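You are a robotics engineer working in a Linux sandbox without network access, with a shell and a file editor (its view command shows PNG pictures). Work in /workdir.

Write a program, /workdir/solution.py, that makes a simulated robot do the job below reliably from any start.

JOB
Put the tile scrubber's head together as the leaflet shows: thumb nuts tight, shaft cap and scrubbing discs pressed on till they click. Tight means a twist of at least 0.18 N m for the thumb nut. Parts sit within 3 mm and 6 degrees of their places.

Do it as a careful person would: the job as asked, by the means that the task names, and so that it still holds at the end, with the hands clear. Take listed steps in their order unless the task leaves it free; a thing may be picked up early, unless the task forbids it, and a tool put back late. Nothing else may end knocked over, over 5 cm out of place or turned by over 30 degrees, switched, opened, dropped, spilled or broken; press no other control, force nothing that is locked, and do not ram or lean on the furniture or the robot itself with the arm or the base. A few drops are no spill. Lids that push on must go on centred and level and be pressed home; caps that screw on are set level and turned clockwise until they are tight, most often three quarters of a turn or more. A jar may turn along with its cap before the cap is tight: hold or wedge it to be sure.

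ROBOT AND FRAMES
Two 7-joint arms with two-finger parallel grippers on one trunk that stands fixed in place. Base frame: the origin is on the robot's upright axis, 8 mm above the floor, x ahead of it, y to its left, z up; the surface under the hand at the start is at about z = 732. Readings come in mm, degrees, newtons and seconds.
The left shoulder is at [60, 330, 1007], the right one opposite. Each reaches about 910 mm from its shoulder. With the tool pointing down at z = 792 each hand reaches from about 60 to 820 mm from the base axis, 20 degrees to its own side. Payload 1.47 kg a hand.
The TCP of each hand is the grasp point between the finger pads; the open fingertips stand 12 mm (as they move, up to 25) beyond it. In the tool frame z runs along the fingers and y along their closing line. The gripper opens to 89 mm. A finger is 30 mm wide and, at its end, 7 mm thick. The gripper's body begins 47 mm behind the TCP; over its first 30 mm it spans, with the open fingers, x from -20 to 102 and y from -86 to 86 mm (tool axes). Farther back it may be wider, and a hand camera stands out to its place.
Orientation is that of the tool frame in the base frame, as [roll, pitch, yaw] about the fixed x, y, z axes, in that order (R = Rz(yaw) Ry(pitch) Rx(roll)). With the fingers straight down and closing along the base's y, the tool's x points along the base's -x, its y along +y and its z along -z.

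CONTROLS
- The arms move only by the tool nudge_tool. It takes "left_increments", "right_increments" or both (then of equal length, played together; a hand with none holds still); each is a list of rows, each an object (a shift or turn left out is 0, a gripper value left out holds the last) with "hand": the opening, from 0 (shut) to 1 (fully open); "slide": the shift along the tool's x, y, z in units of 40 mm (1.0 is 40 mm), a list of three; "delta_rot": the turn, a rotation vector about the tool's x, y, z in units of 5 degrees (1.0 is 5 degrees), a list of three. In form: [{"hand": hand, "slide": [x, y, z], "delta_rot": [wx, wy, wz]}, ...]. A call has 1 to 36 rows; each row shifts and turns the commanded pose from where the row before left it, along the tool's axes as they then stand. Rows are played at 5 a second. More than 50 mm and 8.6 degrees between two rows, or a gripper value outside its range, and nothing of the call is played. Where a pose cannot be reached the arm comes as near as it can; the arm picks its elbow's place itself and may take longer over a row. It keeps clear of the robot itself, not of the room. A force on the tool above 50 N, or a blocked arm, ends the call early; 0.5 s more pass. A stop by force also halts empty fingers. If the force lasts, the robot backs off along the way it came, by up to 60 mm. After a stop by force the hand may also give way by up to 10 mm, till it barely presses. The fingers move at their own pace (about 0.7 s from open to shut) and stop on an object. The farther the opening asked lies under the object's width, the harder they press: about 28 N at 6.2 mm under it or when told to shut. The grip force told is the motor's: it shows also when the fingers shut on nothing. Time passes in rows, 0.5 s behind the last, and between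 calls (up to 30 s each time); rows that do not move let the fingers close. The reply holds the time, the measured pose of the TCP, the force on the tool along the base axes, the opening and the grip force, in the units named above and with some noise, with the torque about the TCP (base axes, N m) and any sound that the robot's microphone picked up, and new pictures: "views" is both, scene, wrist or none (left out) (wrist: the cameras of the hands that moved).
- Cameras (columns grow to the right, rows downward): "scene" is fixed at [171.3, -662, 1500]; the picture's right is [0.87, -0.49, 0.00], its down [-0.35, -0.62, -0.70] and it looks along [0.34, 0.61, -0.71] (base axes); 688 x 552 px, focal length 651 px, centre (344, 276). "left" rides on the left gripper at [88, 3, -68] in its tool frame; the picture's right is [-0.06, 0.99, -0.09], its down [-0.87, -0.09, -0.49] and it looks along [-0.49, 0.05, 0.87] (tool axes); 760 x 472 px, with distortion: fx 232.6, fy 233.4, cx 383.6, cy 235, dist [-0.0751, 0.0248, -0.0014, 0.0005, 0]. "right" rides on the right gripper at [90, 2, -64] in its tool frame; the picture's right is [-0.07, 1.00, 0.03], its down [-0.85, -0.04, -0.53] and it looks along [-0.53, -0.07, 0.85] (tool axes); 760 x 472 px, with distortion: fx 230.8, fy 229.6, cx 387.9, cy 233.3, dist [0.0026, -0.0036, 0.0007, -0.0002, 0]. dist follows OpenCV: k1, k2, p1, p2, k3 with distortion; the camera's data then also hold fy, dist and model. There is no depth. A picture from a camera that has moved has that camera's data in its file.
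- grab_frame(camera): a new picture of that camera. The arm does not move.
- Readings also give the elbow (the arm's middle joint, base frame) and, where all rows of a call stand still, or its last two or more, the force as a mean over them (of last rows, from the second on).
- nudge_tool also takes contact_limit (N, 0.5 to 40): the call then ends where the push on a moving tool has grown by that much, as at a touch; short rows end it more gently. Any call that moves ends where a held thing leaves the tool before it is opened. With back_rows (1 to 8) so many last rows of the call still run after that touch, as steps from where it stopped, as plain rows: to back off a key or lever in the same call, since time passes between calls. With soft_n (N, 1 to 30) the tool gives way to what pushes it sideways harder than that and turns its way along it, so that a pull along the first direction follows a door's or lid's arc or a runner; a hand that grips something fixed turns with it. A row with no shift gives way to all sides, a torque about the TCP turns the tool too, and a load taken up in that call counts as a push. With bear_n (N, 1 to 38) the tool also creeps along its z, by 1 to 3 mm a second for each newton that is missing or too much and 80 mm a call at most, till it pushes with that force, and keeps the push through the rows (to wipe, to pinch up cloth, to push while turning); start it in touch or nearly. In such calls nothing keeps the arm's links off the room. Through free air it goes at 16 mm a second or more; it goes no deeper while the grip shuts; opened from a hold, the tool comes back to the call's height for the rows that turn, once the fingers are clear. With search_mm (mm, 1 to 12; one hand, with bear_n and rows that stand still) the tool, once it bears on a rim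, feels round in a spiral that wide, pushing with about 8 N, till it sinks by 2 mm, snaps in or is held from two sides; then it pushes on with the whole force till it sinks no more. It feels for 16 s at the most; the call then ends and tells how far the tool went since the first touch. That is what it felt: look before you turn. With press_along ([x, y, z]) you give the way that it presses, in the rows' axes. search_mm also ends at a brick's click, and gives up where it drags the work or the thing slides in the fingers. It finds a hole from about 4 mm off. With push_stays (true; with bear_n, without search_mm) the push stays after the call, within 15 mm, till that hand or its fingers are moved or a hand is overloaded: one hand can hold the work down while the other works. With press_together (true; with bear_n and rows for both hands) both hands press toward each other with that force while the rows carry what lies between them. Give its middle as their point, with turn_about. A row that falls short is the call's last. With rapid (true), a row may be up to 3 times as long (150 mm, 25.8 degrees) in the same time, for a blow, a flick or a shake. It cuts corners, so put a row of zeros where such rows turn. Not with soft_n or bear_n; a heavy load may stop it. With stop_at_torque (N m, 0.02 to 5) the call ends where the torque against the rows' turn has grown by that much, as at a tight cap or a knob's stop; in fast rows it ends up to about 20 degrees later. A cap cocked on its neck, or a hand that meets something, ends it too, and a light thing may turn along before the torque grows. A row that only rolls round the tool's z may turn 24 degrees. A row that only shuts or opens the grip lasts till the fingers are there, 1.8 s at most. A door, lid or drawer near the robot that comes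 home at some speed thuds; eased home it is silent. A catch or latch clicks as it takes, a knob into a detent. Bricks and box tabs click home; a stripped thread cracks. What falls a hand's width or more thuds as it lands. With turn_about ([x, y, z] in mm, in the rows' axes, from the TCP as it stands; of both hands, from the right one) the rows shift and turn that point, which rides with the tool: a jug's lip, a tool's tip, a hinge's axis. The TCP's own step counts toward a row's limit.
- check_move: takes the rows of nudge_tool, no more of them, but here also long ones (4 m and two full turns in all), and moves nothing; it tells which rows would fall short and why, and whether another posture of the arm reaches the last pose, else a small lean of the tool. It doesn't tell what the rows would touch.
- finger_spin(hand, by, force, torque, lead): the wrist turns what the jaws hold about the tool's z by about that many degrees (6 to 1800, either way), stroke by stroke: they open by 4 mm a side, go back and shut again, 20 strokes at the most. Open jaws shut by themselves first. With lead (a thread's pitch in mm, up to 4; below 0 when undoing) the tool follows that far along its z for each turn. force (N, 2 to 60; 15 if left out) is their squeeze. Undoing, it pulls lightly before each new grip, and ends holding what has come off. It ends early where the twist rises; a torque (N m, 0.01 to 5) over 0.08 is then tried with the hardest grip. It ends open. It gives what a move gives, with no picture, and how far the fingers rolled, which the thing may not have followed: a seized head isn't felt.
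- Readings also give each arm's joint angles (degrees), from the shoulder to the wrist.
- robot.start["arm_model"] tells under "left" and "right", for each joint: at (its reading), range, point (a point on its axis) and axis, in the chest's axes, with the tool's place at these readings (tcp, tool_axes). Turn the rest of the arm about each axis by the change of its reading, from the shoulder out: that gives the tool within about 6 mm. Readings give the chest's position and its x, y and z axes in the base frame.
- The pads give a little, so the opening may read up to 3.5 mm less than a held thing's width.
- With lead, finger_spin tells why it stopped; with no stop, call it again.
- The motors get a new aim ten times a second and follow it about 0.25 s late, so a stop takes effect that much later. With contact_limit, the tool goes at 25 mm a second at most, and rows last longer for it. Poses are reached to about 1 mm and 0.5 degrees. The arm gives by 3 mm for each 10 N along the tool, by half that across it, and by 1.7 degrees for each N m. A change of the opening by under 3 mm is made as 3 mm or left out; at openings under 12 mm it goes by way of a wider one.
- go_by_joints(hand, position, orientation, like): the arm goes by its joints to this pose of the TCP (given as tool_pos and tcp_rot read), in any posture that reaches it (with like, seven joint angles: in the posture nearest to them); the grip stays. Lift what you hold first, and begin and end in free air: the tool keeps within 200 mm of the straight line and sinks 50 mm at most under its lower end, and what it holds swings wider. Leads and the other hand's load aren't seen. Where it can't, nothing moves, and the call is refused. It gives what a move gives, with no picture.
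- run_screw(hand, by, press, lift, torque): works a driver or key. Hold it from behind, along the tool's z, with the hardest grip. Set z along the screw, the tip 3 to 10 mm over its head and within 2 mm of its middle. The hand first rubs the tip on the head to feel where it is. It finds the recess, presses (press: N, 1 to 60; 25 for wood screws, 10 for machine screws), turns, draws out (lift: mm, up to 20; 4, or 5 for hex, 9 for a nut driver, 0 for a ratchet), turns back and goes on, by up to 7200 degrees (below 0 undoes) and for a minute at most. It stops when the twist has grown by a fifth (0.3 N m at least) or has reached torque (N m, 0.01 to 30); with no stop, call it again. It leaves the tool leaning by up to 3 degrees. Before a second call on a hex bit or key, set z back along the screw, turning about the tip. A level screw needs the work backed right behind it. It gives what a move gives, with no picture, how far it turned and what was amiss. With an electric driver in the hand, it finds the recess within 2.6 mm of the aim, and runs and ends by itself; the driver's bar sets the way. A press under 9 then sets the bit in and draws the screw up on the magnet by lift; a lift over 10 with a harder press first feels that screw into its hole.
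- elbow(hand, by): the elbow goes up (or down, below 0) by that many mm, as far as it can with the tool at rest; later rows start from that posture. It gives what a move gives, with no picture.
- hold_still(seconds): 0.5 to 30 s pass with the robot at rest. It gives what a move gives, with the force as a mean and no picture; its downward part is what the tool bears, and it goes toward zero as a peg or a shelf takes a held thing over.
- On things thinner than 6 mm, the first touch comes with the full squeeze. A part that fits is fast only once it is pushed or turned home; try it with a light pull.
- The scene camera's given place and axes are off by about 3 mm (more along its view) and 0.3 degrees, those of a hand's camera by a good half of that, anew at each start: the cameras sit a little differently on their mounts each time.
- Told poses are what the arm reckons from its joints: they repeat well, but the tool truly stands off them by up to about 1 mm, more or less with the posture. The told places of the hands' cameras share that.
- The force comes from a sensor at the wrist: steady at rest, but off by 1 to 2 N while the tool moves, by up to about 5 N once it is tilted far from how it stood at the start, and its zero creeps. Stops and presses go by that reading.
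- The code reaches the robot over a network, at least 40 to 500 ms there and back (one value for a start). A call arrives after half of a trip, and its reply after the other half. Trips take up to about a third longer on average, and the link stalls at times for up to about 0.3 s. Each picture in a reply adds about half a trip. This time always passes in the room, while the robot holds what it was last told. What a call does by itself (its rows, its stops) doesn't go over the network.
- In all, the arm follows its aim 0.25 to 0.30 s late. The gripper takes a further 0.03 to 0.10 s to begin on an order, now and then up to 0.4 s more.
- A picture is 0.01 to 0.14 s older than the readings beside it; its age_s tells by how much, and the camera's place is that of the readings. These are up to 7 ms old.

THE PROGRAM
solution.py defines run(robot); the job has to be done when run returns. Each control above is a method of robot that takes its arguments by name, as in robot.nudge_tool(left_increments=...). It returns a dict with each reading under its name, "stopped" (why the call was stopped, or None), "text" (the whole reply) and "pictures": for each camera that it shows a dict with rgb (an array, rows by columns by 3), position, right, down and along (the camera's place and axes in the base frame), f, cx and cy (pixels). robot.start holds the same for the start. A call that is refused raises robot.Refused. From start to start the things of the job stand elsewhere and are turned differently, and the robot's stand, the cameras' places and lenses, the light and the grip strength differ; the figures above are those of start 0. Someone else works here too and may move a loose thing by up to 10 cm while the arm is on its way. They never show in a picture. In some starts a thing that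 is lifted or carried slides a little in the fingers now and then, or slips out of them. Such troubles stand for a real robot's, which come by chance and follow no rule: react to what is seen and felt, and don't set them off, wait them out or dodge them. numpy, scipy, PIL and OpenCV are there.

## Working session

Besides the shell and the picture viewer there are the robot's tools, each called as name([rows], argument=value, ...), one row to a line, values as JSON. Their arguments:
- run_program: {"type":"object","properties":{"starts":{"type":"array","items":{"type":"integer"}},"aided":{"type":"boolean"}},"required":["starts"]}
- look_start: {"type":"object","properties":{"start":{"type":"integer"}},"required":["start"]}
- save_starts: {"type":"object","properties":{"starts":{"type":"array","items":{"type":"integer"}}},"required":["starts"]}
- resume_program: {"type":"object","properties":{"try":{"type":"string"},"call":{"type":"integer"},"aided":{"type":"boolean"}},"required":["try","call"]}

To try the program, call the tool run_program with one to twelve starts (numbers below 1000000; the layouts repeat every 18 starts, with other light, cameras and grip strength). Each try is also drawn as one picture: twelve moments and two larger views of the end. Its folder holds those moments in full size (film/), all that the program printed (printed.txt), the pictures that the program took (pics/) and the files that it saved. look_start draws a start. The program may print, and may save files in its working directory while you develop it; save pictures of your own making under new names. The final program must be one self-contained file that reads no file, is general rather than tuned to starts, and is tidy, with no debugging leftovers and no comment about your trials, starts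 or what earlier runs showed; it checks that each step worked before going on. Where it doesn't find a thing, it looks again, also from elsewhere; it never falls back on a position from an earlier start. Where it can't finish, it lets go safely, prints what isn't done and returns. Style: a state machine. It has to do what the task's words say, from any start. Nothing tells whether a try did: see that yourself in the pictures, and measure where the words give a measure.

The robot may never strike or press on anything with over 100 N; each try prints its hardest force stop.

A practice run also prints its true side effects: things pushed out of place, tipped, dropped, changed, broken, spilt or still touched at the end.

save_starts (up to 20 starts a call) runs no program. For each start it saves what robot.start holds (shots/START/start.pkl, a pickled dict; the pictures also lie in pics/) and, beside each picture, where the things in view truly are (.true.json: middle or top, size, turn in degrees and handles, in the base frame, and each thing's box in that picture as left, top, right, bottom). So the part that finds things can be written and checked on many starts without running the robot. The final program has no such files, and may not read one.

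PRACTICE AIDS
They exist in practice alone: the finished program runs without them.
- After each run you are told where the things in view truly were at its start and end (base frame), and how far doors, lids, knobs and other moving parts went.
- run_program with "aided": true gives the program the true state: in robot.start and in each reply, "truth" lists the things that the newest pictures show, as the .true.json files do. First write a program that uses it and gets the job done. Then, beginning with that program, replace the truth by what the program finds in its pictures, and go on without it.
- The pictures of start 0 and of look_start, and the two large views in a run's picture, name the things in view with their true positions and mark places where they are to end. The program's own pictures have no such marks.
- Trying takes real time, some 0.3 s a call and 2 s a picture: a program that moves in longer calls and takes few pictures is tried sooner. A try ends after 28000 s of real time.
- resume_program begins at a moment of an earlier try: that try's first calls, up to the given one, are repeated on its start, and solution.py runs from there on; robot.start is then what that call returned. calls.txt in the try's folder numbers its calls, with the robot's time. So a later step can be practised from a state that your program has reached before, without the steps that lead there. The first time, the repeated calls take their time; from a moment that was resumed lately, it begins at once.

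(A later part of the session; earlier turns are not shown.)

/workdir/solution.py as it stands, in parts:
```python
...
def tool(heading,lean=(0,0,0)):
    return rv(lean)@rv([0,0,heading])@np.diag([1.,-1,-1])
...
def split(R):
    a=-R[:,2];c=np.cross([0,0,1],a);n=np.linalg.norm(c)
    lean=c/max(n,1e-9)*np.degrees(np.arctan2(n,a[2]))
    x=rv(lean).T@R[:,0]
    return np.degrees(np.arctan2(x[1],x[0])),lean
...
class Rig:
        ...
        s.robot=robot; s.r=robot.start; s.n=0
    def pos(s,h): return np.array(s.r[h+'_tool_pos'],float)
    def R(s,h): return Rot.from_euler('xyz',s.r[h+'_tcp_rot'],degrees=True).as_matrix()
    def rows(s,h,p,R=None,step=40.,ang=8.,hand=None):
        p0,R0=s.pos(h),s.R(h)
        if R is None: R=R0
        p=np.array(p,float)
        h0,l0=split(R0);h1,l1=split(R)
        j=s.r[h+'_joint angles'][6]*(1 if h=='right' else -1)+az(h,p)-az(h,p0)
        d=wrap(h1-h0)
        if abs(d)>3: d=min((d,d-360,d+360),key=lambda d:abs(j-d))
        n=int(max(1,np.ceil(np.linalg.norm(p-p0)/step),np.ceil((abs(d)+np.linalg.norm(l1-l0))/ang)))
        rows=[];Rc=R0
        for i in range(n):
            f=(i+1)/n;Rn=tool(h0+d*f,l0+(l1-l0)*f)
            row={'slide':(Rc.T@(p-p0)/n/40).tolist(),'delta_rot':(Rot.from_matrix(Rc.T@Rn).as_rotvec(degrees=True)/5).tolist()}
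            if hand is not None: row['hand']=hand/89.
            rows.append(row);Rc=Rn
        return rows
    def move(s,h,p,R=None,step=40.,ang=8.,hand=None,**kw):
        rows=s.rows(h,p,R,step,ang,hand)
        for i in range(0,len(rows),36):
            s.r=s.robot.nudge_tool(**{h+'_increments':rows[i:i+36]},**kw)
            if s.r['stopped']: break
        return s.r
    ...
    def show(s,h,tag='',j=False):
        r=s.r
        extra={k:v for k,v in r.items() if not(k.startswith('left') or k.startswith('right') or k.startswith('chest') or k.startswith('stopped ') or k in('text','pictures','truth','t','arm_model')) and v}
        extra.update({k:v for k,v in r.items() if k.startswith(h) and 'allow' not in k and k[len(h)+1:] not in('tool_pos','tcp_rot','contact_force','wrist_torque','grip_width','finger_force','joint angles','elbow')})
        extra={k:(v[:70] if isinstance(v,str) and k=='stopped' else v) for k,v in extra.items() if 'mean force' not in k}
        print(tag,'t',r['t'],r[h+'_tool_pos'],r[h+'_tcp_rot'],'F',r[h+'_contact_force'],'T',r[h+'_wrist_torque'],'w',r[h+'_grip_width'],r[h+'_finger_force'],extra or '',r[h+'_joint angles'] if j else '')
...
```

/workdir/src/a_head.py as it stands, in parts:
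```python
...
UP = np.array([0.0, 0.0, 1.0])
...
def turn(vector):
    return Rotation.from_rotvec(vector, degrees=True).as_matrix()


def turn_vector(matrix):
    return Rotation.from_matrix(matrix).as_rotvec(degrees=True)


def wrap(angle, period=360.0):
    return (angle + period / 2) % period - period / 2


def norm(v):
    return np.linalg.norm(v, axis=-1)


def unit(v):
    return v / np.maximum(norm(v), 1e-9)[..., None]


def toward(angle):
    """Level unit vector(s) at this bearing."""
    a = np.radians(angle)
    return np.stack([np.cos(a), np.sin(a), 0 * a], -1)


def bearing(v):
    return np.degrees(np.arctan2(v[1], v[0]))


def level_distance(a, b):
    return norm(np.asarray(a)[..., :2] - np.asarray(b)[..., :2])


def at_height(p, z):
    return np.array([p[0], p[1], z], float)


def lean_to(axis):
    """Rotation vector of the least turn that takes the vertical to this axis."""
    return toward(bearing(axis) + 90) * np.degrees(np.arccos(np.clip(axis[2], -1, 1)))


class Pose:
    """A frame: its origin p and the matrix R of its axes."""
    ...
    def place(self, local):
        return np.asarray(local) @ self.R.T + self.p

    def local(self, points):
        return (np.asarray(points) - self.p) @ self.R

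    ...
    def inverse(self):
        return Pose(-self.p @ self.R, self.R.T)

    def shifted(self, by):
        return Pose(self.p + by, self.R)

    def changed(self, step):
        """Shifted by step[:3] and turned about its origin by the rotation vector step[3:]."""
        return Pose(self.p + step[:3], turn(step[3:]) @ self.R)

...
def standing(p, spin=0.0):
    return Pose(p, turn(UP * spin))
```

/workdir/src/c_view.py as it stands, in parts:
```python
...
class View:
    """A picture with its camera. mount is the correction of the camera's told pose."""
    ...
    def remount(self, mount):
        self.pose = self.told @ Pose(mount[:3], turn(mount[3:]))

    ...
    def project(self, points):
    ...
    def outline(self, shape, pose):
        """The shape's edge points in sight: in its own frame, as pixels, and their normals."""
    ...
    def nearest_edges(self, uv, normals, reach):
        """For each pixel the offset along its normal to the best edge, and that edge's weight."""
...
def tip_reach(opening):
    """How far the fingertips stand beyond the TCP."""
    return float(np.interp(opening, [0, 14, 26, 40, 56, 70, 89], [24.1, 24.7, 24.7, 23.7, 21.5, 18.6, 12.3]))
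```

View /workdir/m.png

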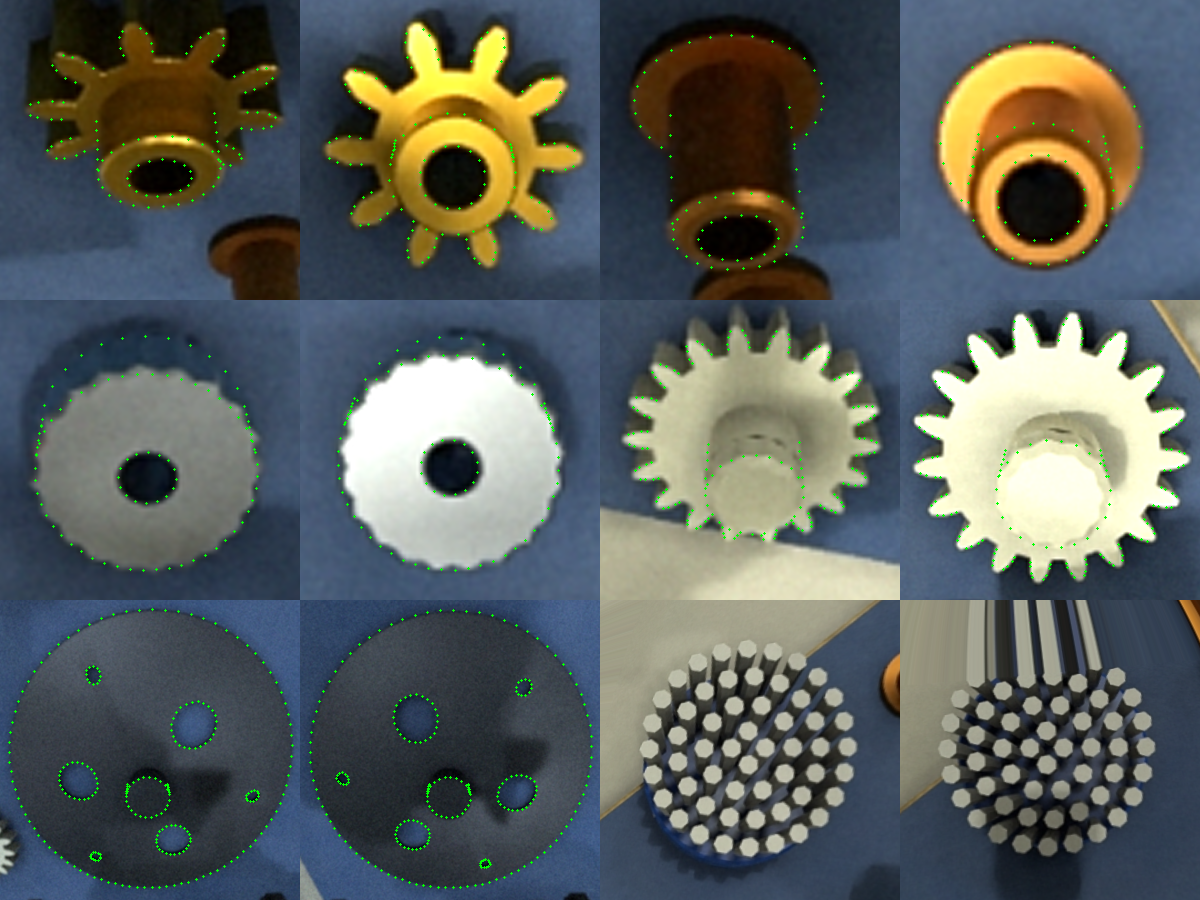

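```bash
cd /workdir; cat > src/b_shapes.py <<'E'


# ---------------------------------------------------------------------------------------------
# The parts: z runs along a part's axis, from its underside
# ---------------------------------------------------------------------------------------------

AXLE_CIRCLE, STUD_CIRCLE, RIM_RADIUS, RIM_HEIGHT = 42.0, 64.0, 81.75, 54.0
AXLES = AXLE_CIRCLE * toward(np.array([0.0, 120.0, 240.0]))
STUDS = STUD_CIRCLE * toward(np.array([60.0, 180.0, 300.0]))
BOARD_THICKNESS = 12.0


def circle(radius, z, centre=np.zeros(3), count=None):
    angles = np.linspace(0, 360, count or int(8 * np.sqrt(radius)), endpoint=False)
    return centre + radius * toward(angles) + z * UP, toward(angles + 90)


def teeth(count, z, flank):
    """Edge points of a gear's face; flank lists (radius, half width) along a tooth."""
    points, tangents = [], []
    for k, side, (a, b) in itertools.product(range(count), (1, -1), zip(flank, flank[1:])):
        a, b = (turn(UP * 360 * k / count) @ [r, side * w, z] for r, w in (a, b))
        points.append((a + b) / 2)
        tangents.append(unit(b - a))
    return np.array(points), np.array(tangents)


class Shape:
    """Edges, and upright cylinders (x, y, radius, foot, top) that hide them.

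    Smooth cylinders also show their two sides as edges. period is the least turn about the axis
    after which the shape looks the same, None for a round one.
    """

    def __init__(self, edges, smooth=(), rough=(), period=None):
        self.points = np.vstack([e[0] for e in edges])
        self.tangents = np.vstack([e[1] for e in edges])
        self.smooth = np.array(smooth, float).reshape(-1, 5)
        self.solids = np.array([*smooth, *rough], float).reshape(-1, 5)
        self.period = period

    def hides(self, points, eye, margin=-0.15):
        ray = (eye - points)[:, None]
        offset = points[:, None, :2] - self.solids[:, :2]
        radius, foot, top = self.solids[:, 2:].T
        a = np.sum(ray[..., :2] ** 2, -1) + 1e-9
        b = np.sum(offset * ray[..., :2], -1)
        root = np.sqrt(np.maximum(b * b - a * (np.sum(offset ** 2, -1) - (radius + margin) ** 2), 0))
        ends = (np.array([foot - margin, top + margin])[:, None] - points[:, 2:]) / (ray[..., 2] + 1e-9)
        enters = np.maximum(np.maximum((-b - root) / a, ends.min(0)), 0)
        return np.any(enters < np.minimum((-b + root) / a, ends.max(0)), 1)

    def edges_seen_from(self, eye):
        points, tangents = [self.points], [self.tangents]
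        for x, y, radius, foot, top in self.smooth:
            away = eye - [x, y, 0]
            spread = np.degrees(np.arccos(min(1.0, radius / max(norm(away[:2]), 1e-6))))
            count = int((top - foot) * norm(unit(away)[:2]) / 1.8) if spread > 40 else 0
            heights = foot + (top - foot) * (np.arange(count)[:, None] + 0.5) / max(count, 1)
            for side in (1, -1):
                points.append([x, y, 0] + radius * toward(bearing(away) + side * spread) + heights * UP)
                tangents.append(np.tile(UP, (count, 1)))
        points, tangents = np.vstack(points), np.vstack(tangents)
        seen = ~self.hides(points, eye)
        return points[seen], tangents[seen]


RIM_EDGES = [circle(RIM_RADIUS, RIM_HEIGHT, count=90), circle(RIM_RADIUS - 4, RIM_HEIGHT, count=90)]
RIM = Shape(RIM_EDGES)
HOUSING = Shape(
    RIM_EDGES + [circle(4, 65.8), circle(7, 37)] + [circle(4, 58.8, c) for c in AXLES]
    + [circle(7.1, 54, c) for c in STUDS] + [circle(3, 70, c) for c in STUDS],
    smooth=[(0, 0, 3.9, 37, 66)] + [(x, y, 3.9, 38, 59) for x, y, _ in AXLES]
    + [(x, y, 7.1, 40, 54) for x, y, _ in STUDS] + [(x, y, 3, 54, 70) for x, y, _ in STUDS],
    period=120)
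PINION_FLANK = [(11.5, 1.73), (13.2, 1.87), (15, 2.02), (17.5, 0.72)]
GEAR_FLANK = [(23.5, 2.4), (26.5, 2.15), (29.5, 0.9)]
SHAPES = {
    "pinion": Shape([circle(8, 21.5), circle(4.2, 22), circle(4.2, 0),
                     teeth(10, 12, PINION_FLANK), teeth(10, 0, PINION_FLANK)],
                    smooth=[(0, 0, 8, 12, 21.5)], rough=[(0, 0, 17.6, 0, 12)], period=36),
    "cap": Shape([circle(8, 11.5), circle(8, 0), circle(4, 0)], smooth=[(0, 0, 8, 0, 11.5)]),
    "bush": Shape([circle(7, 21.2), circle(4.2, 22), circle(11, 3), circle(11, 0), circle(4.2, 0)],
                  smooth=[(0, 0, 7, 3, 21.2), (0, 0, 11, 0, 3)]),
    "gear": Shape([circle(10.2, 33), circle(7.3, 0), teeth(18, 12, GEAR_FLANK), teeth(18, 0, GEAR_FLANK)],
                  smooth=[(0, 0, 10.3, 12, 33)], rough=[(0, 0, 29.6, 0, 12)], period=20),
    "cover": Shape([circle(82, 3, count=90), circle(12, 22.5)] + [circle(11.7, 3, c) for c in AXLES]
                   + [circle(3.6, 3, c) for c in STUDS],
                   smooth=[(0, 0, 12, 3, 22.5)], rough=[(0, 0, 82, 0, 3)], period=120),
    "nut": Shape([circle(12.2, 16, count=37), circle(3.15, 16), circle(12.2, 5), circle(8, 0), circle(3.15, 0)],
                 smooth=[(0, 0, 12.2, 5, 16), (0, 0, 8, 0, 5)]),
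    "disc": Shape([circle(28, 0), circle(28, 14)]
                  + [circle(2.3, 31, 25 * toward(15.0 * k), count=6) for k in range(24)],
                  smooth=[(0, 0, 28, 0, 14)], rough=[(0, 0, 26, 14, 31)], period=15),
}
E
cat > src/d_fit.py <<'E'


SLIDE, SHIFT, LEVEL, FREE = (0, 1), (0, 1, 2), (0, 1, 2, 5), (0, 1, 2, 3, 4, 5)


def fit(shape, pose, views, free=FREE, reaches=(4, 3, 2, 1.5, 1.5), mount=None):
    """Draw a pose onto the edges in the views.

    free lists the components of Pose.changed that may vary. A given camera mount is refined in
    place along with the pose. Returns the pose and the share of its outline that lies on edges.
    """
    free = [k for k in free if k < 5 or shape.period]
    size = len(free) + (0 if mount is None else 6)

    def varied(step):
        change = np.zeros(6)
        change[free] = step[:len(free)]
        return pose.changed(np.concatenate([change[:3], pose.R @ change[3:]]))

    def misses(step):
        trial, parts = varied(step), []
        for view, points, edges, normals in matches:
            if mount is not None:
                view.remount(mount + step[-6:])
            parts.append(np.sum((view.project(trial.place(points)) - edges) * normals, 1))
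        return np.concatenate(parts)

    for reach in reaches:
        matches, weights = [], []
        for view in views:
            points, uv, normals = view.outline(shape, pose)
            offsets, weight = view.nearest_edges(uv, normals, reach)
            matches.append((view, points, uv + offsets[:, None] * normals, normals))
            weights.append(weight)
        weights = np.concatenate(weights)
        if len(weights) < 12:
            return pose, 0.0
        step = np.zeros(size)
        base = misses(step)
        slopes = np.array([(misses(0.01 * e) - base) / 0.01 for e in np.eye(size)]).T
        for _ in range(6):
            trust = weights / (1 + ((base + slopes @ step) / (0.35 * reach)) ** 2)
            weighted = slopes.T * trust
            step = -np.linalg.solve(weighted @ slopes + 0.05 * np.eye(size), weighted @ base)
        remaining = misses(step)
        pose = varied(step)
        if mount is not None:
            mount += step[-6:]
    return pose, float(np.mean(weights * np.exp(-(remaining / 1.2) ** 2)))


def fit_any_spin(shape, pose, views, free=LEVEL, tries=4):
    spins = np.arange(tries) * shape.period / tries if shape.period else [0]
    return max((fit(shape, pose @ standing(np.zeros(3), s), views, free) for s in spins), key=lambda f: f[1])
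E
cat > src/f_arm.py <<'E'


# ---------------------------------------------------------------------------------------------
# The arms
# ---------------------------------------------------------------------------------------------

FINGERS_DOWN = np.diag([1.0, -1.0, -1.0])
FULL_OPENING = 89.0


class Trouble(Exception):
    """A step did not go as planned."""


def tool_pose(p, heading, lean=np.zeros(3)):
    """Fingers down, the camera's side toward heading, then leant by a level rotation vector."""
    return Pose(p, turn(lean) @ turn(UP * heading) @ FINGERS_DOWN)


def heading_and_lean(tool):
    flipped = Pose(tool.p, tool.R @ FINGERS_DOWN)
    return flipped.spin, lean_to(flipped.axis)


class Arm:
    """One arm, moved by absolute poses."""

    def __init__(self, robot, name):
        self.robot, self.name = robot, name
        self.side = 1 if name == "left" else -1
        start = robot.start
        self.shoulder = np.add(start["chest position"], [60, 330 * self.side, 0])
        self.mount = np.zeros(6)
        self.read(start)
        self.aim = self.pose

    def read(self, reply):
        self.reply = reply
        own = {k[len(self.name) + 1:]: v for k, v in reply.items() if k.startswith(self.name)}
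        self.pose = Pose(own["tool_pos"], Rotation.from_euler("xyz", own["tcp_rot"], degrees=True).as_matrix())
        self.opening, self.force = own["grip_width"], np.array(own["contact_force"])
        self.torque = np.array(own["wrist_torque"])
        self.joints = np.array(own["joint angles"])
        self.stopped = reply["stopped"] or next((k for k in own if "out of reach" in k), None)

    def call(self, control, **arguments):
        """Run a control that moves the arm by itself."""
        self.read(getattr(self.robot, control)(hand=self.name, **arguments))
        self.aim = self.pose

    def play(self, rows, **options):
        self.read(self.robot.nudge_tool(**{self.name + "_increments": rows}, **options))

    def outward(self, p):
        return bearing(p - self.shoulder)

    def stretch(self, tool):
        """Distance from the shoulder to the wrist with the tool at this pose."""
        flange = tool.place([0, 0, -247.0]) - self.shoulder
        along = flange @ tool.axis
        return np.hypot(norm(flange - along * tool.axis) - 76, along)

    def rows(self, start, goal, stride=45.0, swing=8.0):
        """Rows from start to goal; a long turn goes the way round that the wrist allows."""
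        (heading, lean), (end_heading, end_lean) = heading_and_lean(start), heading_and_lean(goal)
        now = self.side * self.joints[6]
        wrist = now + wrap(heading - self.outward(start.p) - now)
        wrist += self.outward(start.p) - self.outward(goal.p)
        sweep = wrap(end_heading - heading)
        if abs(sweep) > 25 or level_distance(start.p, goal.p) > 80:
            sweep = wrap(wrist + sweep) - wrist
        count = int(np.ceil(max(norm(goal.p - start.p) / stride, (abs(sweep) + norm(end_lean - lean)) / swing, 1)))
        rows, last = [], start
        for share in np.arange(1, count + 1) / count:
            pose = tool_pose(start.p + share * (goal.p - start.p), heading + share * sweep,
                             lean + share * (end_lean - lean))
            step, last = last.inverse() @ pose, pose
            rows.append({"slide": (step.p / 40).tolist(), "delta_rot": (turn_vector(step.R) / 5).tolist()})
        return rows

    def move(self, goal, opening=None, stride=45.0, swing=8.0, **options):
        """Go straight to goal. Returns whether the arm got there without a stop."""
        rows = self.rows(self.aim, goal, stride, swing)
        if opening is not None:
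            rows[0]["hand"] = opening / FULL_OPENING
        for first in range(0, len(rows), 36):
            self.play(rows[first:first + 36], **options)
            if self.stopped:
                break
        if self.stopped or "bear_n" in options or "soft_n" in options:
            self.aim = self.pose
        else:
            self.aim = goal.changed(-0.3 * self.miss(goal))
        return not self.stopped

    def go(self, goal, **options):
        if not self.move(goal, **options):
            raise Trouble(f"the {self.name} arm was stopped: {self.stopped}")

    def miss(self, goal):
        return np.concatenate([goal.p - self.pose.p, turn_vector(goal.R @ self.pose.R.T)])

    def settle(self, goal, tolerance=0.3, tries=5):
        """Trim the aim until the fingertips stand where they would with the tool at goal."""
        tips = [0, 0, 25.0]
        for _ in range(tries):
            miss = self.miss(goal)
            if level_distance(goal.place(tips), self.pose.place(tips)) < tolerance and abs(miss[2]) < 0.8 \
                    and norm(miss[3:]) < 0.5:
                break
            self.shift(0.6 * miss)

    def shift(self, change, **options):
        """Move the aim by a step as in Pose.changed, keeping any trim."""
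        return self.move(self.aim.changed(np.concatenate([change, np.zeros(6 - len(change))])), **options)

    def set_opening(self, opening):
        self.play([{"hand": opening / FULL_OPENING}])

    def look(self):
        picture = self.robot.grab_frame(camera=self.name)["pictures"][self.name]
        return View(picture, self.mount, self.pose, self.opening)
E
cat > dev/spy.py <<'E'


import pickle, time
class Spy:
    def __init__(s,robot):
        s.r=robot;s.start=robot.start;s.Refused=robot.Refused;s.n=0;s.truth=robot.start.get('truth');s.last=robot.start;s.f=open('log.txt','w');s.t0=time.time();s.meta={}
    def __getattr__(s,name):
        def f(**kw):
            try: r=getattr(s.r,name)(**kw)
            except s.Refused as e:
                s.f.write(f'REFUSED {name} {e}\n');s.f.flush();raise
            s.n+=1
            if name=='grab_frame':
                s.truth=r.get('truth')
                pic=r['pictures'][kw['camera']]
                pickle.dump({'pic':{k:v for k,v in pic.items() if k!='rgb'},'png':cv2.imencode('.png',pic['rgb'])[1],'cam':kw['camera'],'truth':s.truth,'meta':dict(s.meta),'last':{k:v for k,v in s.last.items() if k not in('pictures','truth')}},open(f'v{s.n:04d}.pkl','wb'))
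                s.f.write(f"{s.n} pic {kw['camera']}\n")
            elif name=='check_move': s.f.write(f"{s.n} check {r['text'][:200]!r}\n")
            else:
                s.last=r;h=kw.get('hand') or ('left' if 'left_increments' in kw else 'right')
                std=('tool_pos','tcp_rot','contact_force','wrist_torque','grip_width','finger_force','joint angles','elbow','mean force')
                ex={k:(v[:110] if k=='stopped' else v) for k,v in r.items() if v and not(k.split('_',1)[-1] in std or 'allow' in k or k.startswith('chest') or k.startswith('stopped ') or k in('t','text','pictures','truth'))}
                a={k:(len(v) if k.endswith('increments') else round(v,2) if isinstance(v,float) else v) for k,v in kw.items() if k not in('hand','position','orientation','like')}
                a=' '.join(f"{'n' if k.endswith('ments') else k}={v}" for k,v in a.items())
                s.f.write(f"{s.n} t{r['t']} {name[:6]} {h[0]} {a} P{r[h+'_tool_pos']} R{r[h+'_tcp_rot']} F{r[h+'_contact_force']} Tz{r[h+'_wrist_torque'][2]} w{r[h+'_grip_width']} {ex or ''} |J{[int(j) for j in r[h+'_joint angles']]} T{r[h+'_wrist_torque']} g{r[h+'_finger_force']} rt{time.time()-s.t0:.0f}\n".replace(', ',','))
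            s.f.flush();return r
        return f
    def note(s,*a):
        s.f.write('# '+' '.join(str(np.round(x,2)) if isinstance(x,(float,np.ndarray)) else str(x) for x in a)+'\n');s.f.flush()
E
cat > dev/exp1.py <<'E'

def run(robot):
    robot=Spy(robot);note=robot.note
    T=robot.start['truth']
    L,R=Arm(robot,'left'),Arm(robot,'right')
    h=[t for t in T if 'housing' in t['name']][0];z0=h['foot_top_z'][0]
    H=standing(at_height(np.array(h['centre'])-26.5*toward(h['yaw']+90),z0),h['yaw']+90)
    def park(a): a.call('go_by_joints',position=[370,400*a.side,1000],orientation=[180,0,90*a.side],like=[-13,-20,0,120,0,80,77*a.side])
    def travel(a,goal,opening=None):
        z=z0+135
        if a.aim.p[2]<z-2: a.go(Pose(at_height(a.aim.p,z),a.aim.R))
        a.go(Pose(at_height(goal.p,max(z,goal.p[2])),goal.R),opening=opening)
        if goal.p[2]<z: a.go(goal)
    Hs={}
    def calib(a):
        V=[];o=a.outward(H.p)
        for d,back,z in[(-135,10,105),(-45,-20,130),(45,25,105),(135,-10,130)]:
            g=tool_pose(H.p-back*toward(o+d)+UP*z,o+d)
            travel(a,g,89) if not V else a.go(g)
            V.append(a.look())
        P,s=fit(RIM,H,V,SHIFT,(8,5,3,2),a.mount);P,s=fit(HOUSING,P,V,LEVEL,(3,2,1.5,1.5),a.mount);note('calib',a.name,P.p,P.spin,s,a.mount);Hs[a.name]=P
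    park(R);park(L);calib(R);park(R);calib(L)
    cur=L
    # tip height on part, width, entry z, seat z
    K={'pinion':(13,16,67,37),'cap':(2,16,67,59),'bush':(10,14,60,34),'gear':(17,20.5,60,37),'cover':(6,24,71,54),'nut':(5,25,71,57),'disc':(3,56,71,60)}
    steps=[('pinion',np.zeros(3)),('cap',np.zeros(3))]+[('bush',c) for c in AXLES]+[('gear',c) for c in AXLES]+[('cover',np.zeros(3))]+[('nut',c) for c in STUDS[:1]]+[('disc',c) for c in AXLES[:1]]
    used=[]
    for kind,c in steps:
        tip,w,entry,seat=K[kind];sh=SHAPES[kind]
        t=[t for t in T if t['name'].endswith(kind) and t not in used and t['tilt']==0][0];used.append(t)
        a=L if t['centre'][1]>0 else R
        if a is not cur: cur.go(cur.aim.shifted(UP*60));park(cur);cur=a
        P=standing(at_height(t['centre'],t['foot_top_z'][0]),t['yaw']+(90 if kind=='cover' else 0))
        hd=90*a.side
        for k in range(3):
            travel(a,tool_pose(P.p-45*toward(hd)+UP*70,hd),min(89,w+24));v=a.look()
            t2=min((u for u in robot.truth if u['name']==t['name']),key=lambda u:level_distance(u['centre'],P.p))
            if level_distance(t2['centre'],P.p)<3: break
            P=standing(at_height(t2['centre'],t2['foot_top_z'][0]),t2['yaw']+(90 if kind=='cover' else 0))
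        P1,s=fit(sh,P,[v],(0,1,5));note(kind,P.p,P.spin,'one view',P1.p,P1.spin,s)
        G=tool_pose(P1.p+UP*(tip+tip_reach(w)),hd)
        a.go(G.shifted(UP*25));v2=a.look()
        P2,s=fit(sh,P1,[v,v2],LEVEL);note('two views',P2.p,P2.spin,s)
        P2,s=fit(sh,P1,[v,v2],(0,1,5));note('two views z fixed',P2.p,P2.spin,s)
        G=tool_pose(P2.p+UP*(tip+tip_reach(w)),hd)
        a.go(G,contact_limit=8);a.settle(G,0.5,2);a.set_opening(0);v3=a.look()
        held=a.pose.inverse()@P2;note('held',held.p);held.p[1]=0
        P3,s=fit(sh,a.pose@held,[v3],(0,1,5));note('in hand',(a.pose.inverse()@P3).p,P3.spin,s)
        held=Pose(held.p,(a.pose.inverse()@P3).R)
        Hh=Hs[a.name];S=Hh.place(c)
        hd2=hd
        if kind=='cover': hd2=hd+wrap(Hh.spin-P3.spin,120)
        if kind=='disc': hd2=a.outward(S)+wrap(bearing(S-Hh.p)-a.outward(S),180)
        def over(z):
            g=tool_pose(np.zeros(3),hd2);return g.shifted(Hh.place(c)+UP*z-g.place(held.p))
        travel(a,over(entry+18));v=a.look()
        P4,s=fit(sh,a.pose@held,[v],(0,1,5));note('in hand',(a.pose.inverse()@P4).p,P4.spin,s)
        P5,s=fit(sh,a.pose@held,[v]);note('in hand free',(a.pose.inverse()@P5).p,P5.tilt,s)
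        Hh,s=fit(RIM,Hh,[v],SLIDE,(3,2,1.5));note('housing',Hh.p,s)
        if kind=='gear':
            Q,s=fit_any_spin(SHAPES['pinion'],standing(Hh.p+UP*37),[v],(5,));b=bearing(S-Hh.p)
            want=b+180+10-(Q.spin-b)*10/18;hd2=hd+wrap(want-P4.spin,20);note('pinion',Q.spin,s,hd2)
        a.go(over(entry+3));a.settle(over(entry+3));note('miss',a.miss(over(entry+3)))
        z=lambda:(a.pose@held).p[2]-Hh.p[2]
        a.shift(-UP*(entry+5-seat),contact_limit=6,stride=2);note('z',z(),a.miss(over(seat)))
        if z()>seat+1.2:
            a.play([{}]*5,bear_n=30 if kind in('cap','disc') else 8,search_mm=3);a.aim=a.pose;note('z',z(),a.miss(over(seat)))
        if kind=='nut':
            for i in range(4):
                a.call('finger_spin',by=720,lead=1.0,torque=0.25);note('z',z(),a.reply['text'][-500:]);a.look();note([u for u in robot.truth if level_distance(u['centre'],S)<5])
                if z()<seat+1: break
        a.set_opening(w+8);a.go(a.aim.shifted(UP*40));v=a.look()
        Q,s=fit_any_spin(sh,standing(S+UP*seat,Hh.spin),[v],LEVEL);note('placed',Hh.local(Q.p),s,[(u['name'],u['centre'],u['foot_top_z'],u['tilt']) for u in robot.truth if level_distance(u['centre'],S)<5])
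E
cat src/a_head.py src/b_shapes.py src/c_view.py src/d_fit.py src/f_arm.py dev/spy.py dev/exp1.py > solution.py; python3 -c "import solution"
```

```text
(no output)
```

run_program(starts=[0,4], aided=true)

```text
start 0: the program crashed; ended at 145 s after 109 calls; force stops 0; side effects: none; picture: runs/009_start0/film.png
truly, at the start (base frame, mm): brass pinion middle [395.0, 279.0, 755.0], turned 0.0 degrees; gear cover middle [579.0, -208.0, 756.0], turned 81.0 degrees; bronze bush middle [438.0, 323.0, 755.0], turned 176.0 degrees; nylon gear middle [457.0, -240.0, 761.0], turned 87.0 degrees; bronze bush middle [640.0, 296.0, 755.0], turned 140.0 degrees; nylon gear middle [623.0, 213.0, 761.0], turned -133.0 degrees; bronze bush middle [478.0, 348.0, 755.0], turned 34.0 degrees; nylon gear middle [385.0, -131.0, 761.0], turned -179.0 degrees; shaft cap middle [401.0, -198.0, 750.0], turned -70.0 degrees; thumb nut middle [406.0, 200.0, 752.0], turned 73.0 degrees; scrubbing disc middle [562.0, 326.0, 760.0], turned -84.0 degrees; thumb nut middle [522.0, 232.0, 752.0], turned -156.0 degrees; scrubbing disc middle [392.0, -33.0, 760.0], turned -101.0 degrees; thumb nut middle [586.0, 145.0, 752.0], turned 126.0 degrees; scrubbing disc middle [459.0, -390.0, 760.0], turned -154.0 degrees; scrubber housing middle [563.0, -4.0, 780.0], turned -85.0 degrees
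truly, at the end (base frame, mm): brass pinion middle [536.0, -7.0, 792.0], turned 0.0 degrees; gear cover middle [579.0, -208.0, 756.0], turned 81.0 degrees; bronze bush middle [578.0, -3.0, 789.0], turned 159.0 degrees; nylon gear middle [457.0, -240.0, 761.0], turned 87.0 degrees; bronze bush middle [639.0, 293.0, 755.0], turned -170.0 degrees; nylon gear middle [623.0, 213.0, 761.0], turned -133.0 degrees; bronze bush middle [478.0, 348.0, 755.0], turned 34.0 degrees; nylon gear middle [385.0, -131.0, 761.0], turned -179.0 degrees; thumb nut middle [406.0, 200.0, 752.0], turned 73.0 degrees; scrubbing disc middle [562.0, 326.0, 760.0], turned -84.0 degrees; thumb nut middle [522.0, 232.0, 752.0], turned -156.0 degrees; scrubbing disc middle [392.0, -33.0, 760.0], turned -101.0 degrees; scrubbing disc middle [459.0, -390.0, 760.0], turned -154.0 degrees; tile scrubber leaflet middle [842.0, 48.0, 865.0], turned -98.0 degrees; scrubber housing middle [562.0, -4.0, 780.0], turned -85.0 degrees; tile scrubber board middle [521.0, -8.0, 755.0], turned -85.0 degrees
Traceback (most recent call last):
  File "solution.py", line 551, in run
    travel(a,over(entry+18));v=a.look()
    ~~~~~~^^^^^^^^^^^^^^^^^^
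  File "solution.py", line 506, in travel
    if a.aim.p[2]<z-2: a.go(Pose(at_height(a.aim.p,z),a.aim.R))
                       ~~~~^^^^^^^^^^^^^^^^^^^^^^^^^^^^^^^^^^^^
  File "solution.py", line 442, in go
    raise Trouble(f"the {self.name} arm was stopped: {self.stopped}")
<run_path>.Trouble: the left arm was stopped: stopped in row 3 (left hand): the held thing left the tool; the commanded pose is now the measured one

start 4: the program crashed; ended at 620 s after 295 calls; force stops 0; side effects: none; picture: runs/009_start4/film.png
truly, at the start (base frame, mm): brass pinion middle [389.0, 235.0, 764.0], turned -158.0 degrees; gear cover middle [613.0, -287.0, 765.0], turned 1.0 degrees; bronze bush middle [518.0, 358.0, 764.0], turned 66.0 degrees; nylon gear middle [480.0, -142.0, 770.0], turned 96.0 degrees; bronze bush middle [462.0, 243.0, 764.0], turned 95.0 degrees; nylon gear middle [541.0, 156.0, 770.0], turned -49.0 degrees; bronze bush middle [616.0, 288.0, 764.0], turned 20.0 degrees; nylon gear middle [595.0, 372.0, 770.0], turned 160.0 degrees; shaft cap middle [622.0, 165.0, 759.0], turned 59.0 degrees; thumb nut middle [620.0, 201.0, 761.0], turned 144.0 degrees; scrubbing disc middle [425.0, -13.0, 769.0], turned -12.0 degrees; thumb nut middle [371.0, 296.0, 761.0], turned 65.0 degrees; scrubbing disc middle [409.0, -226.0, 769.0], turned -37.0 degrees; thumb nut middle [453.0, 286.0, 761.0], turned -32.0 degrees; scrubbing disc middle [452.0, -334.0, 769.0], turned 35.0 degrees; scrubber housing middle [591.0, -14.0, 789.0], turned -86.0 degrees
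truly, at the end (base frame, mm): gear cover middle [563.0, -16.0, 819.0], turned 34.0 degrees; nylon gear middle [604.0, -13.0, 807.0], turned 104.0 degrees; nylon gear middle [538.0, 18.0, 807.0], turned -54.0 degrees; nylon gear middle [544.0, -55.0, 807.0], turned 157.0 degrees; thumb nut middle [590.0, 41.0, 821.0], turned 134.0 degrees; scrubbing disc middle [425.0, -13.0, 769.0], turned -12.0 degrees; thumb nut middle [371.0, 295.0, 761.0], turned 65.0 degrees; scrubbing disc middle [409.0, -226.0, 769.0], turned -37.0 degrees; thumb nut middle [453.0, 286.0, 761.0], turned -32.0 degrees; scrubbing disc middle [452.0, -334.0, 769.0], turned 35.0 degrees; tile scrubber board middle [549.0, -18.0, 764.0], turned -86.0 degrees; scrubber housing middle [588.0, -15.0, 789.0], turned -86.0 degrees; hand vacuum board middle [516.0, -19.0, 375.0], turned -86.0 degrees; tile scrubber leaflet middle [877.0, -62.0, 874.0], turned -83.0 degrees
Traceback (most recent call last):
  File "solution.py", line 541, in run
    a.go(G,contact_limit=8);a.settle(G,0.5,2);a.set_opening(0);v3=a.look()
    ~~~~^^^^^^^^^^^^^^^^^^^
  File "solution.py", line 442, in go
    raise Trouble(f"the {self.name} arm was stopped: {self.stopped}")
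<run_path>.Trouble: the right arm was stopped: stopped in row 1 (right hand): the force on the tool changed by as much as was asked; the commanded pose now lies on the row's line, as far along as the tool got
```

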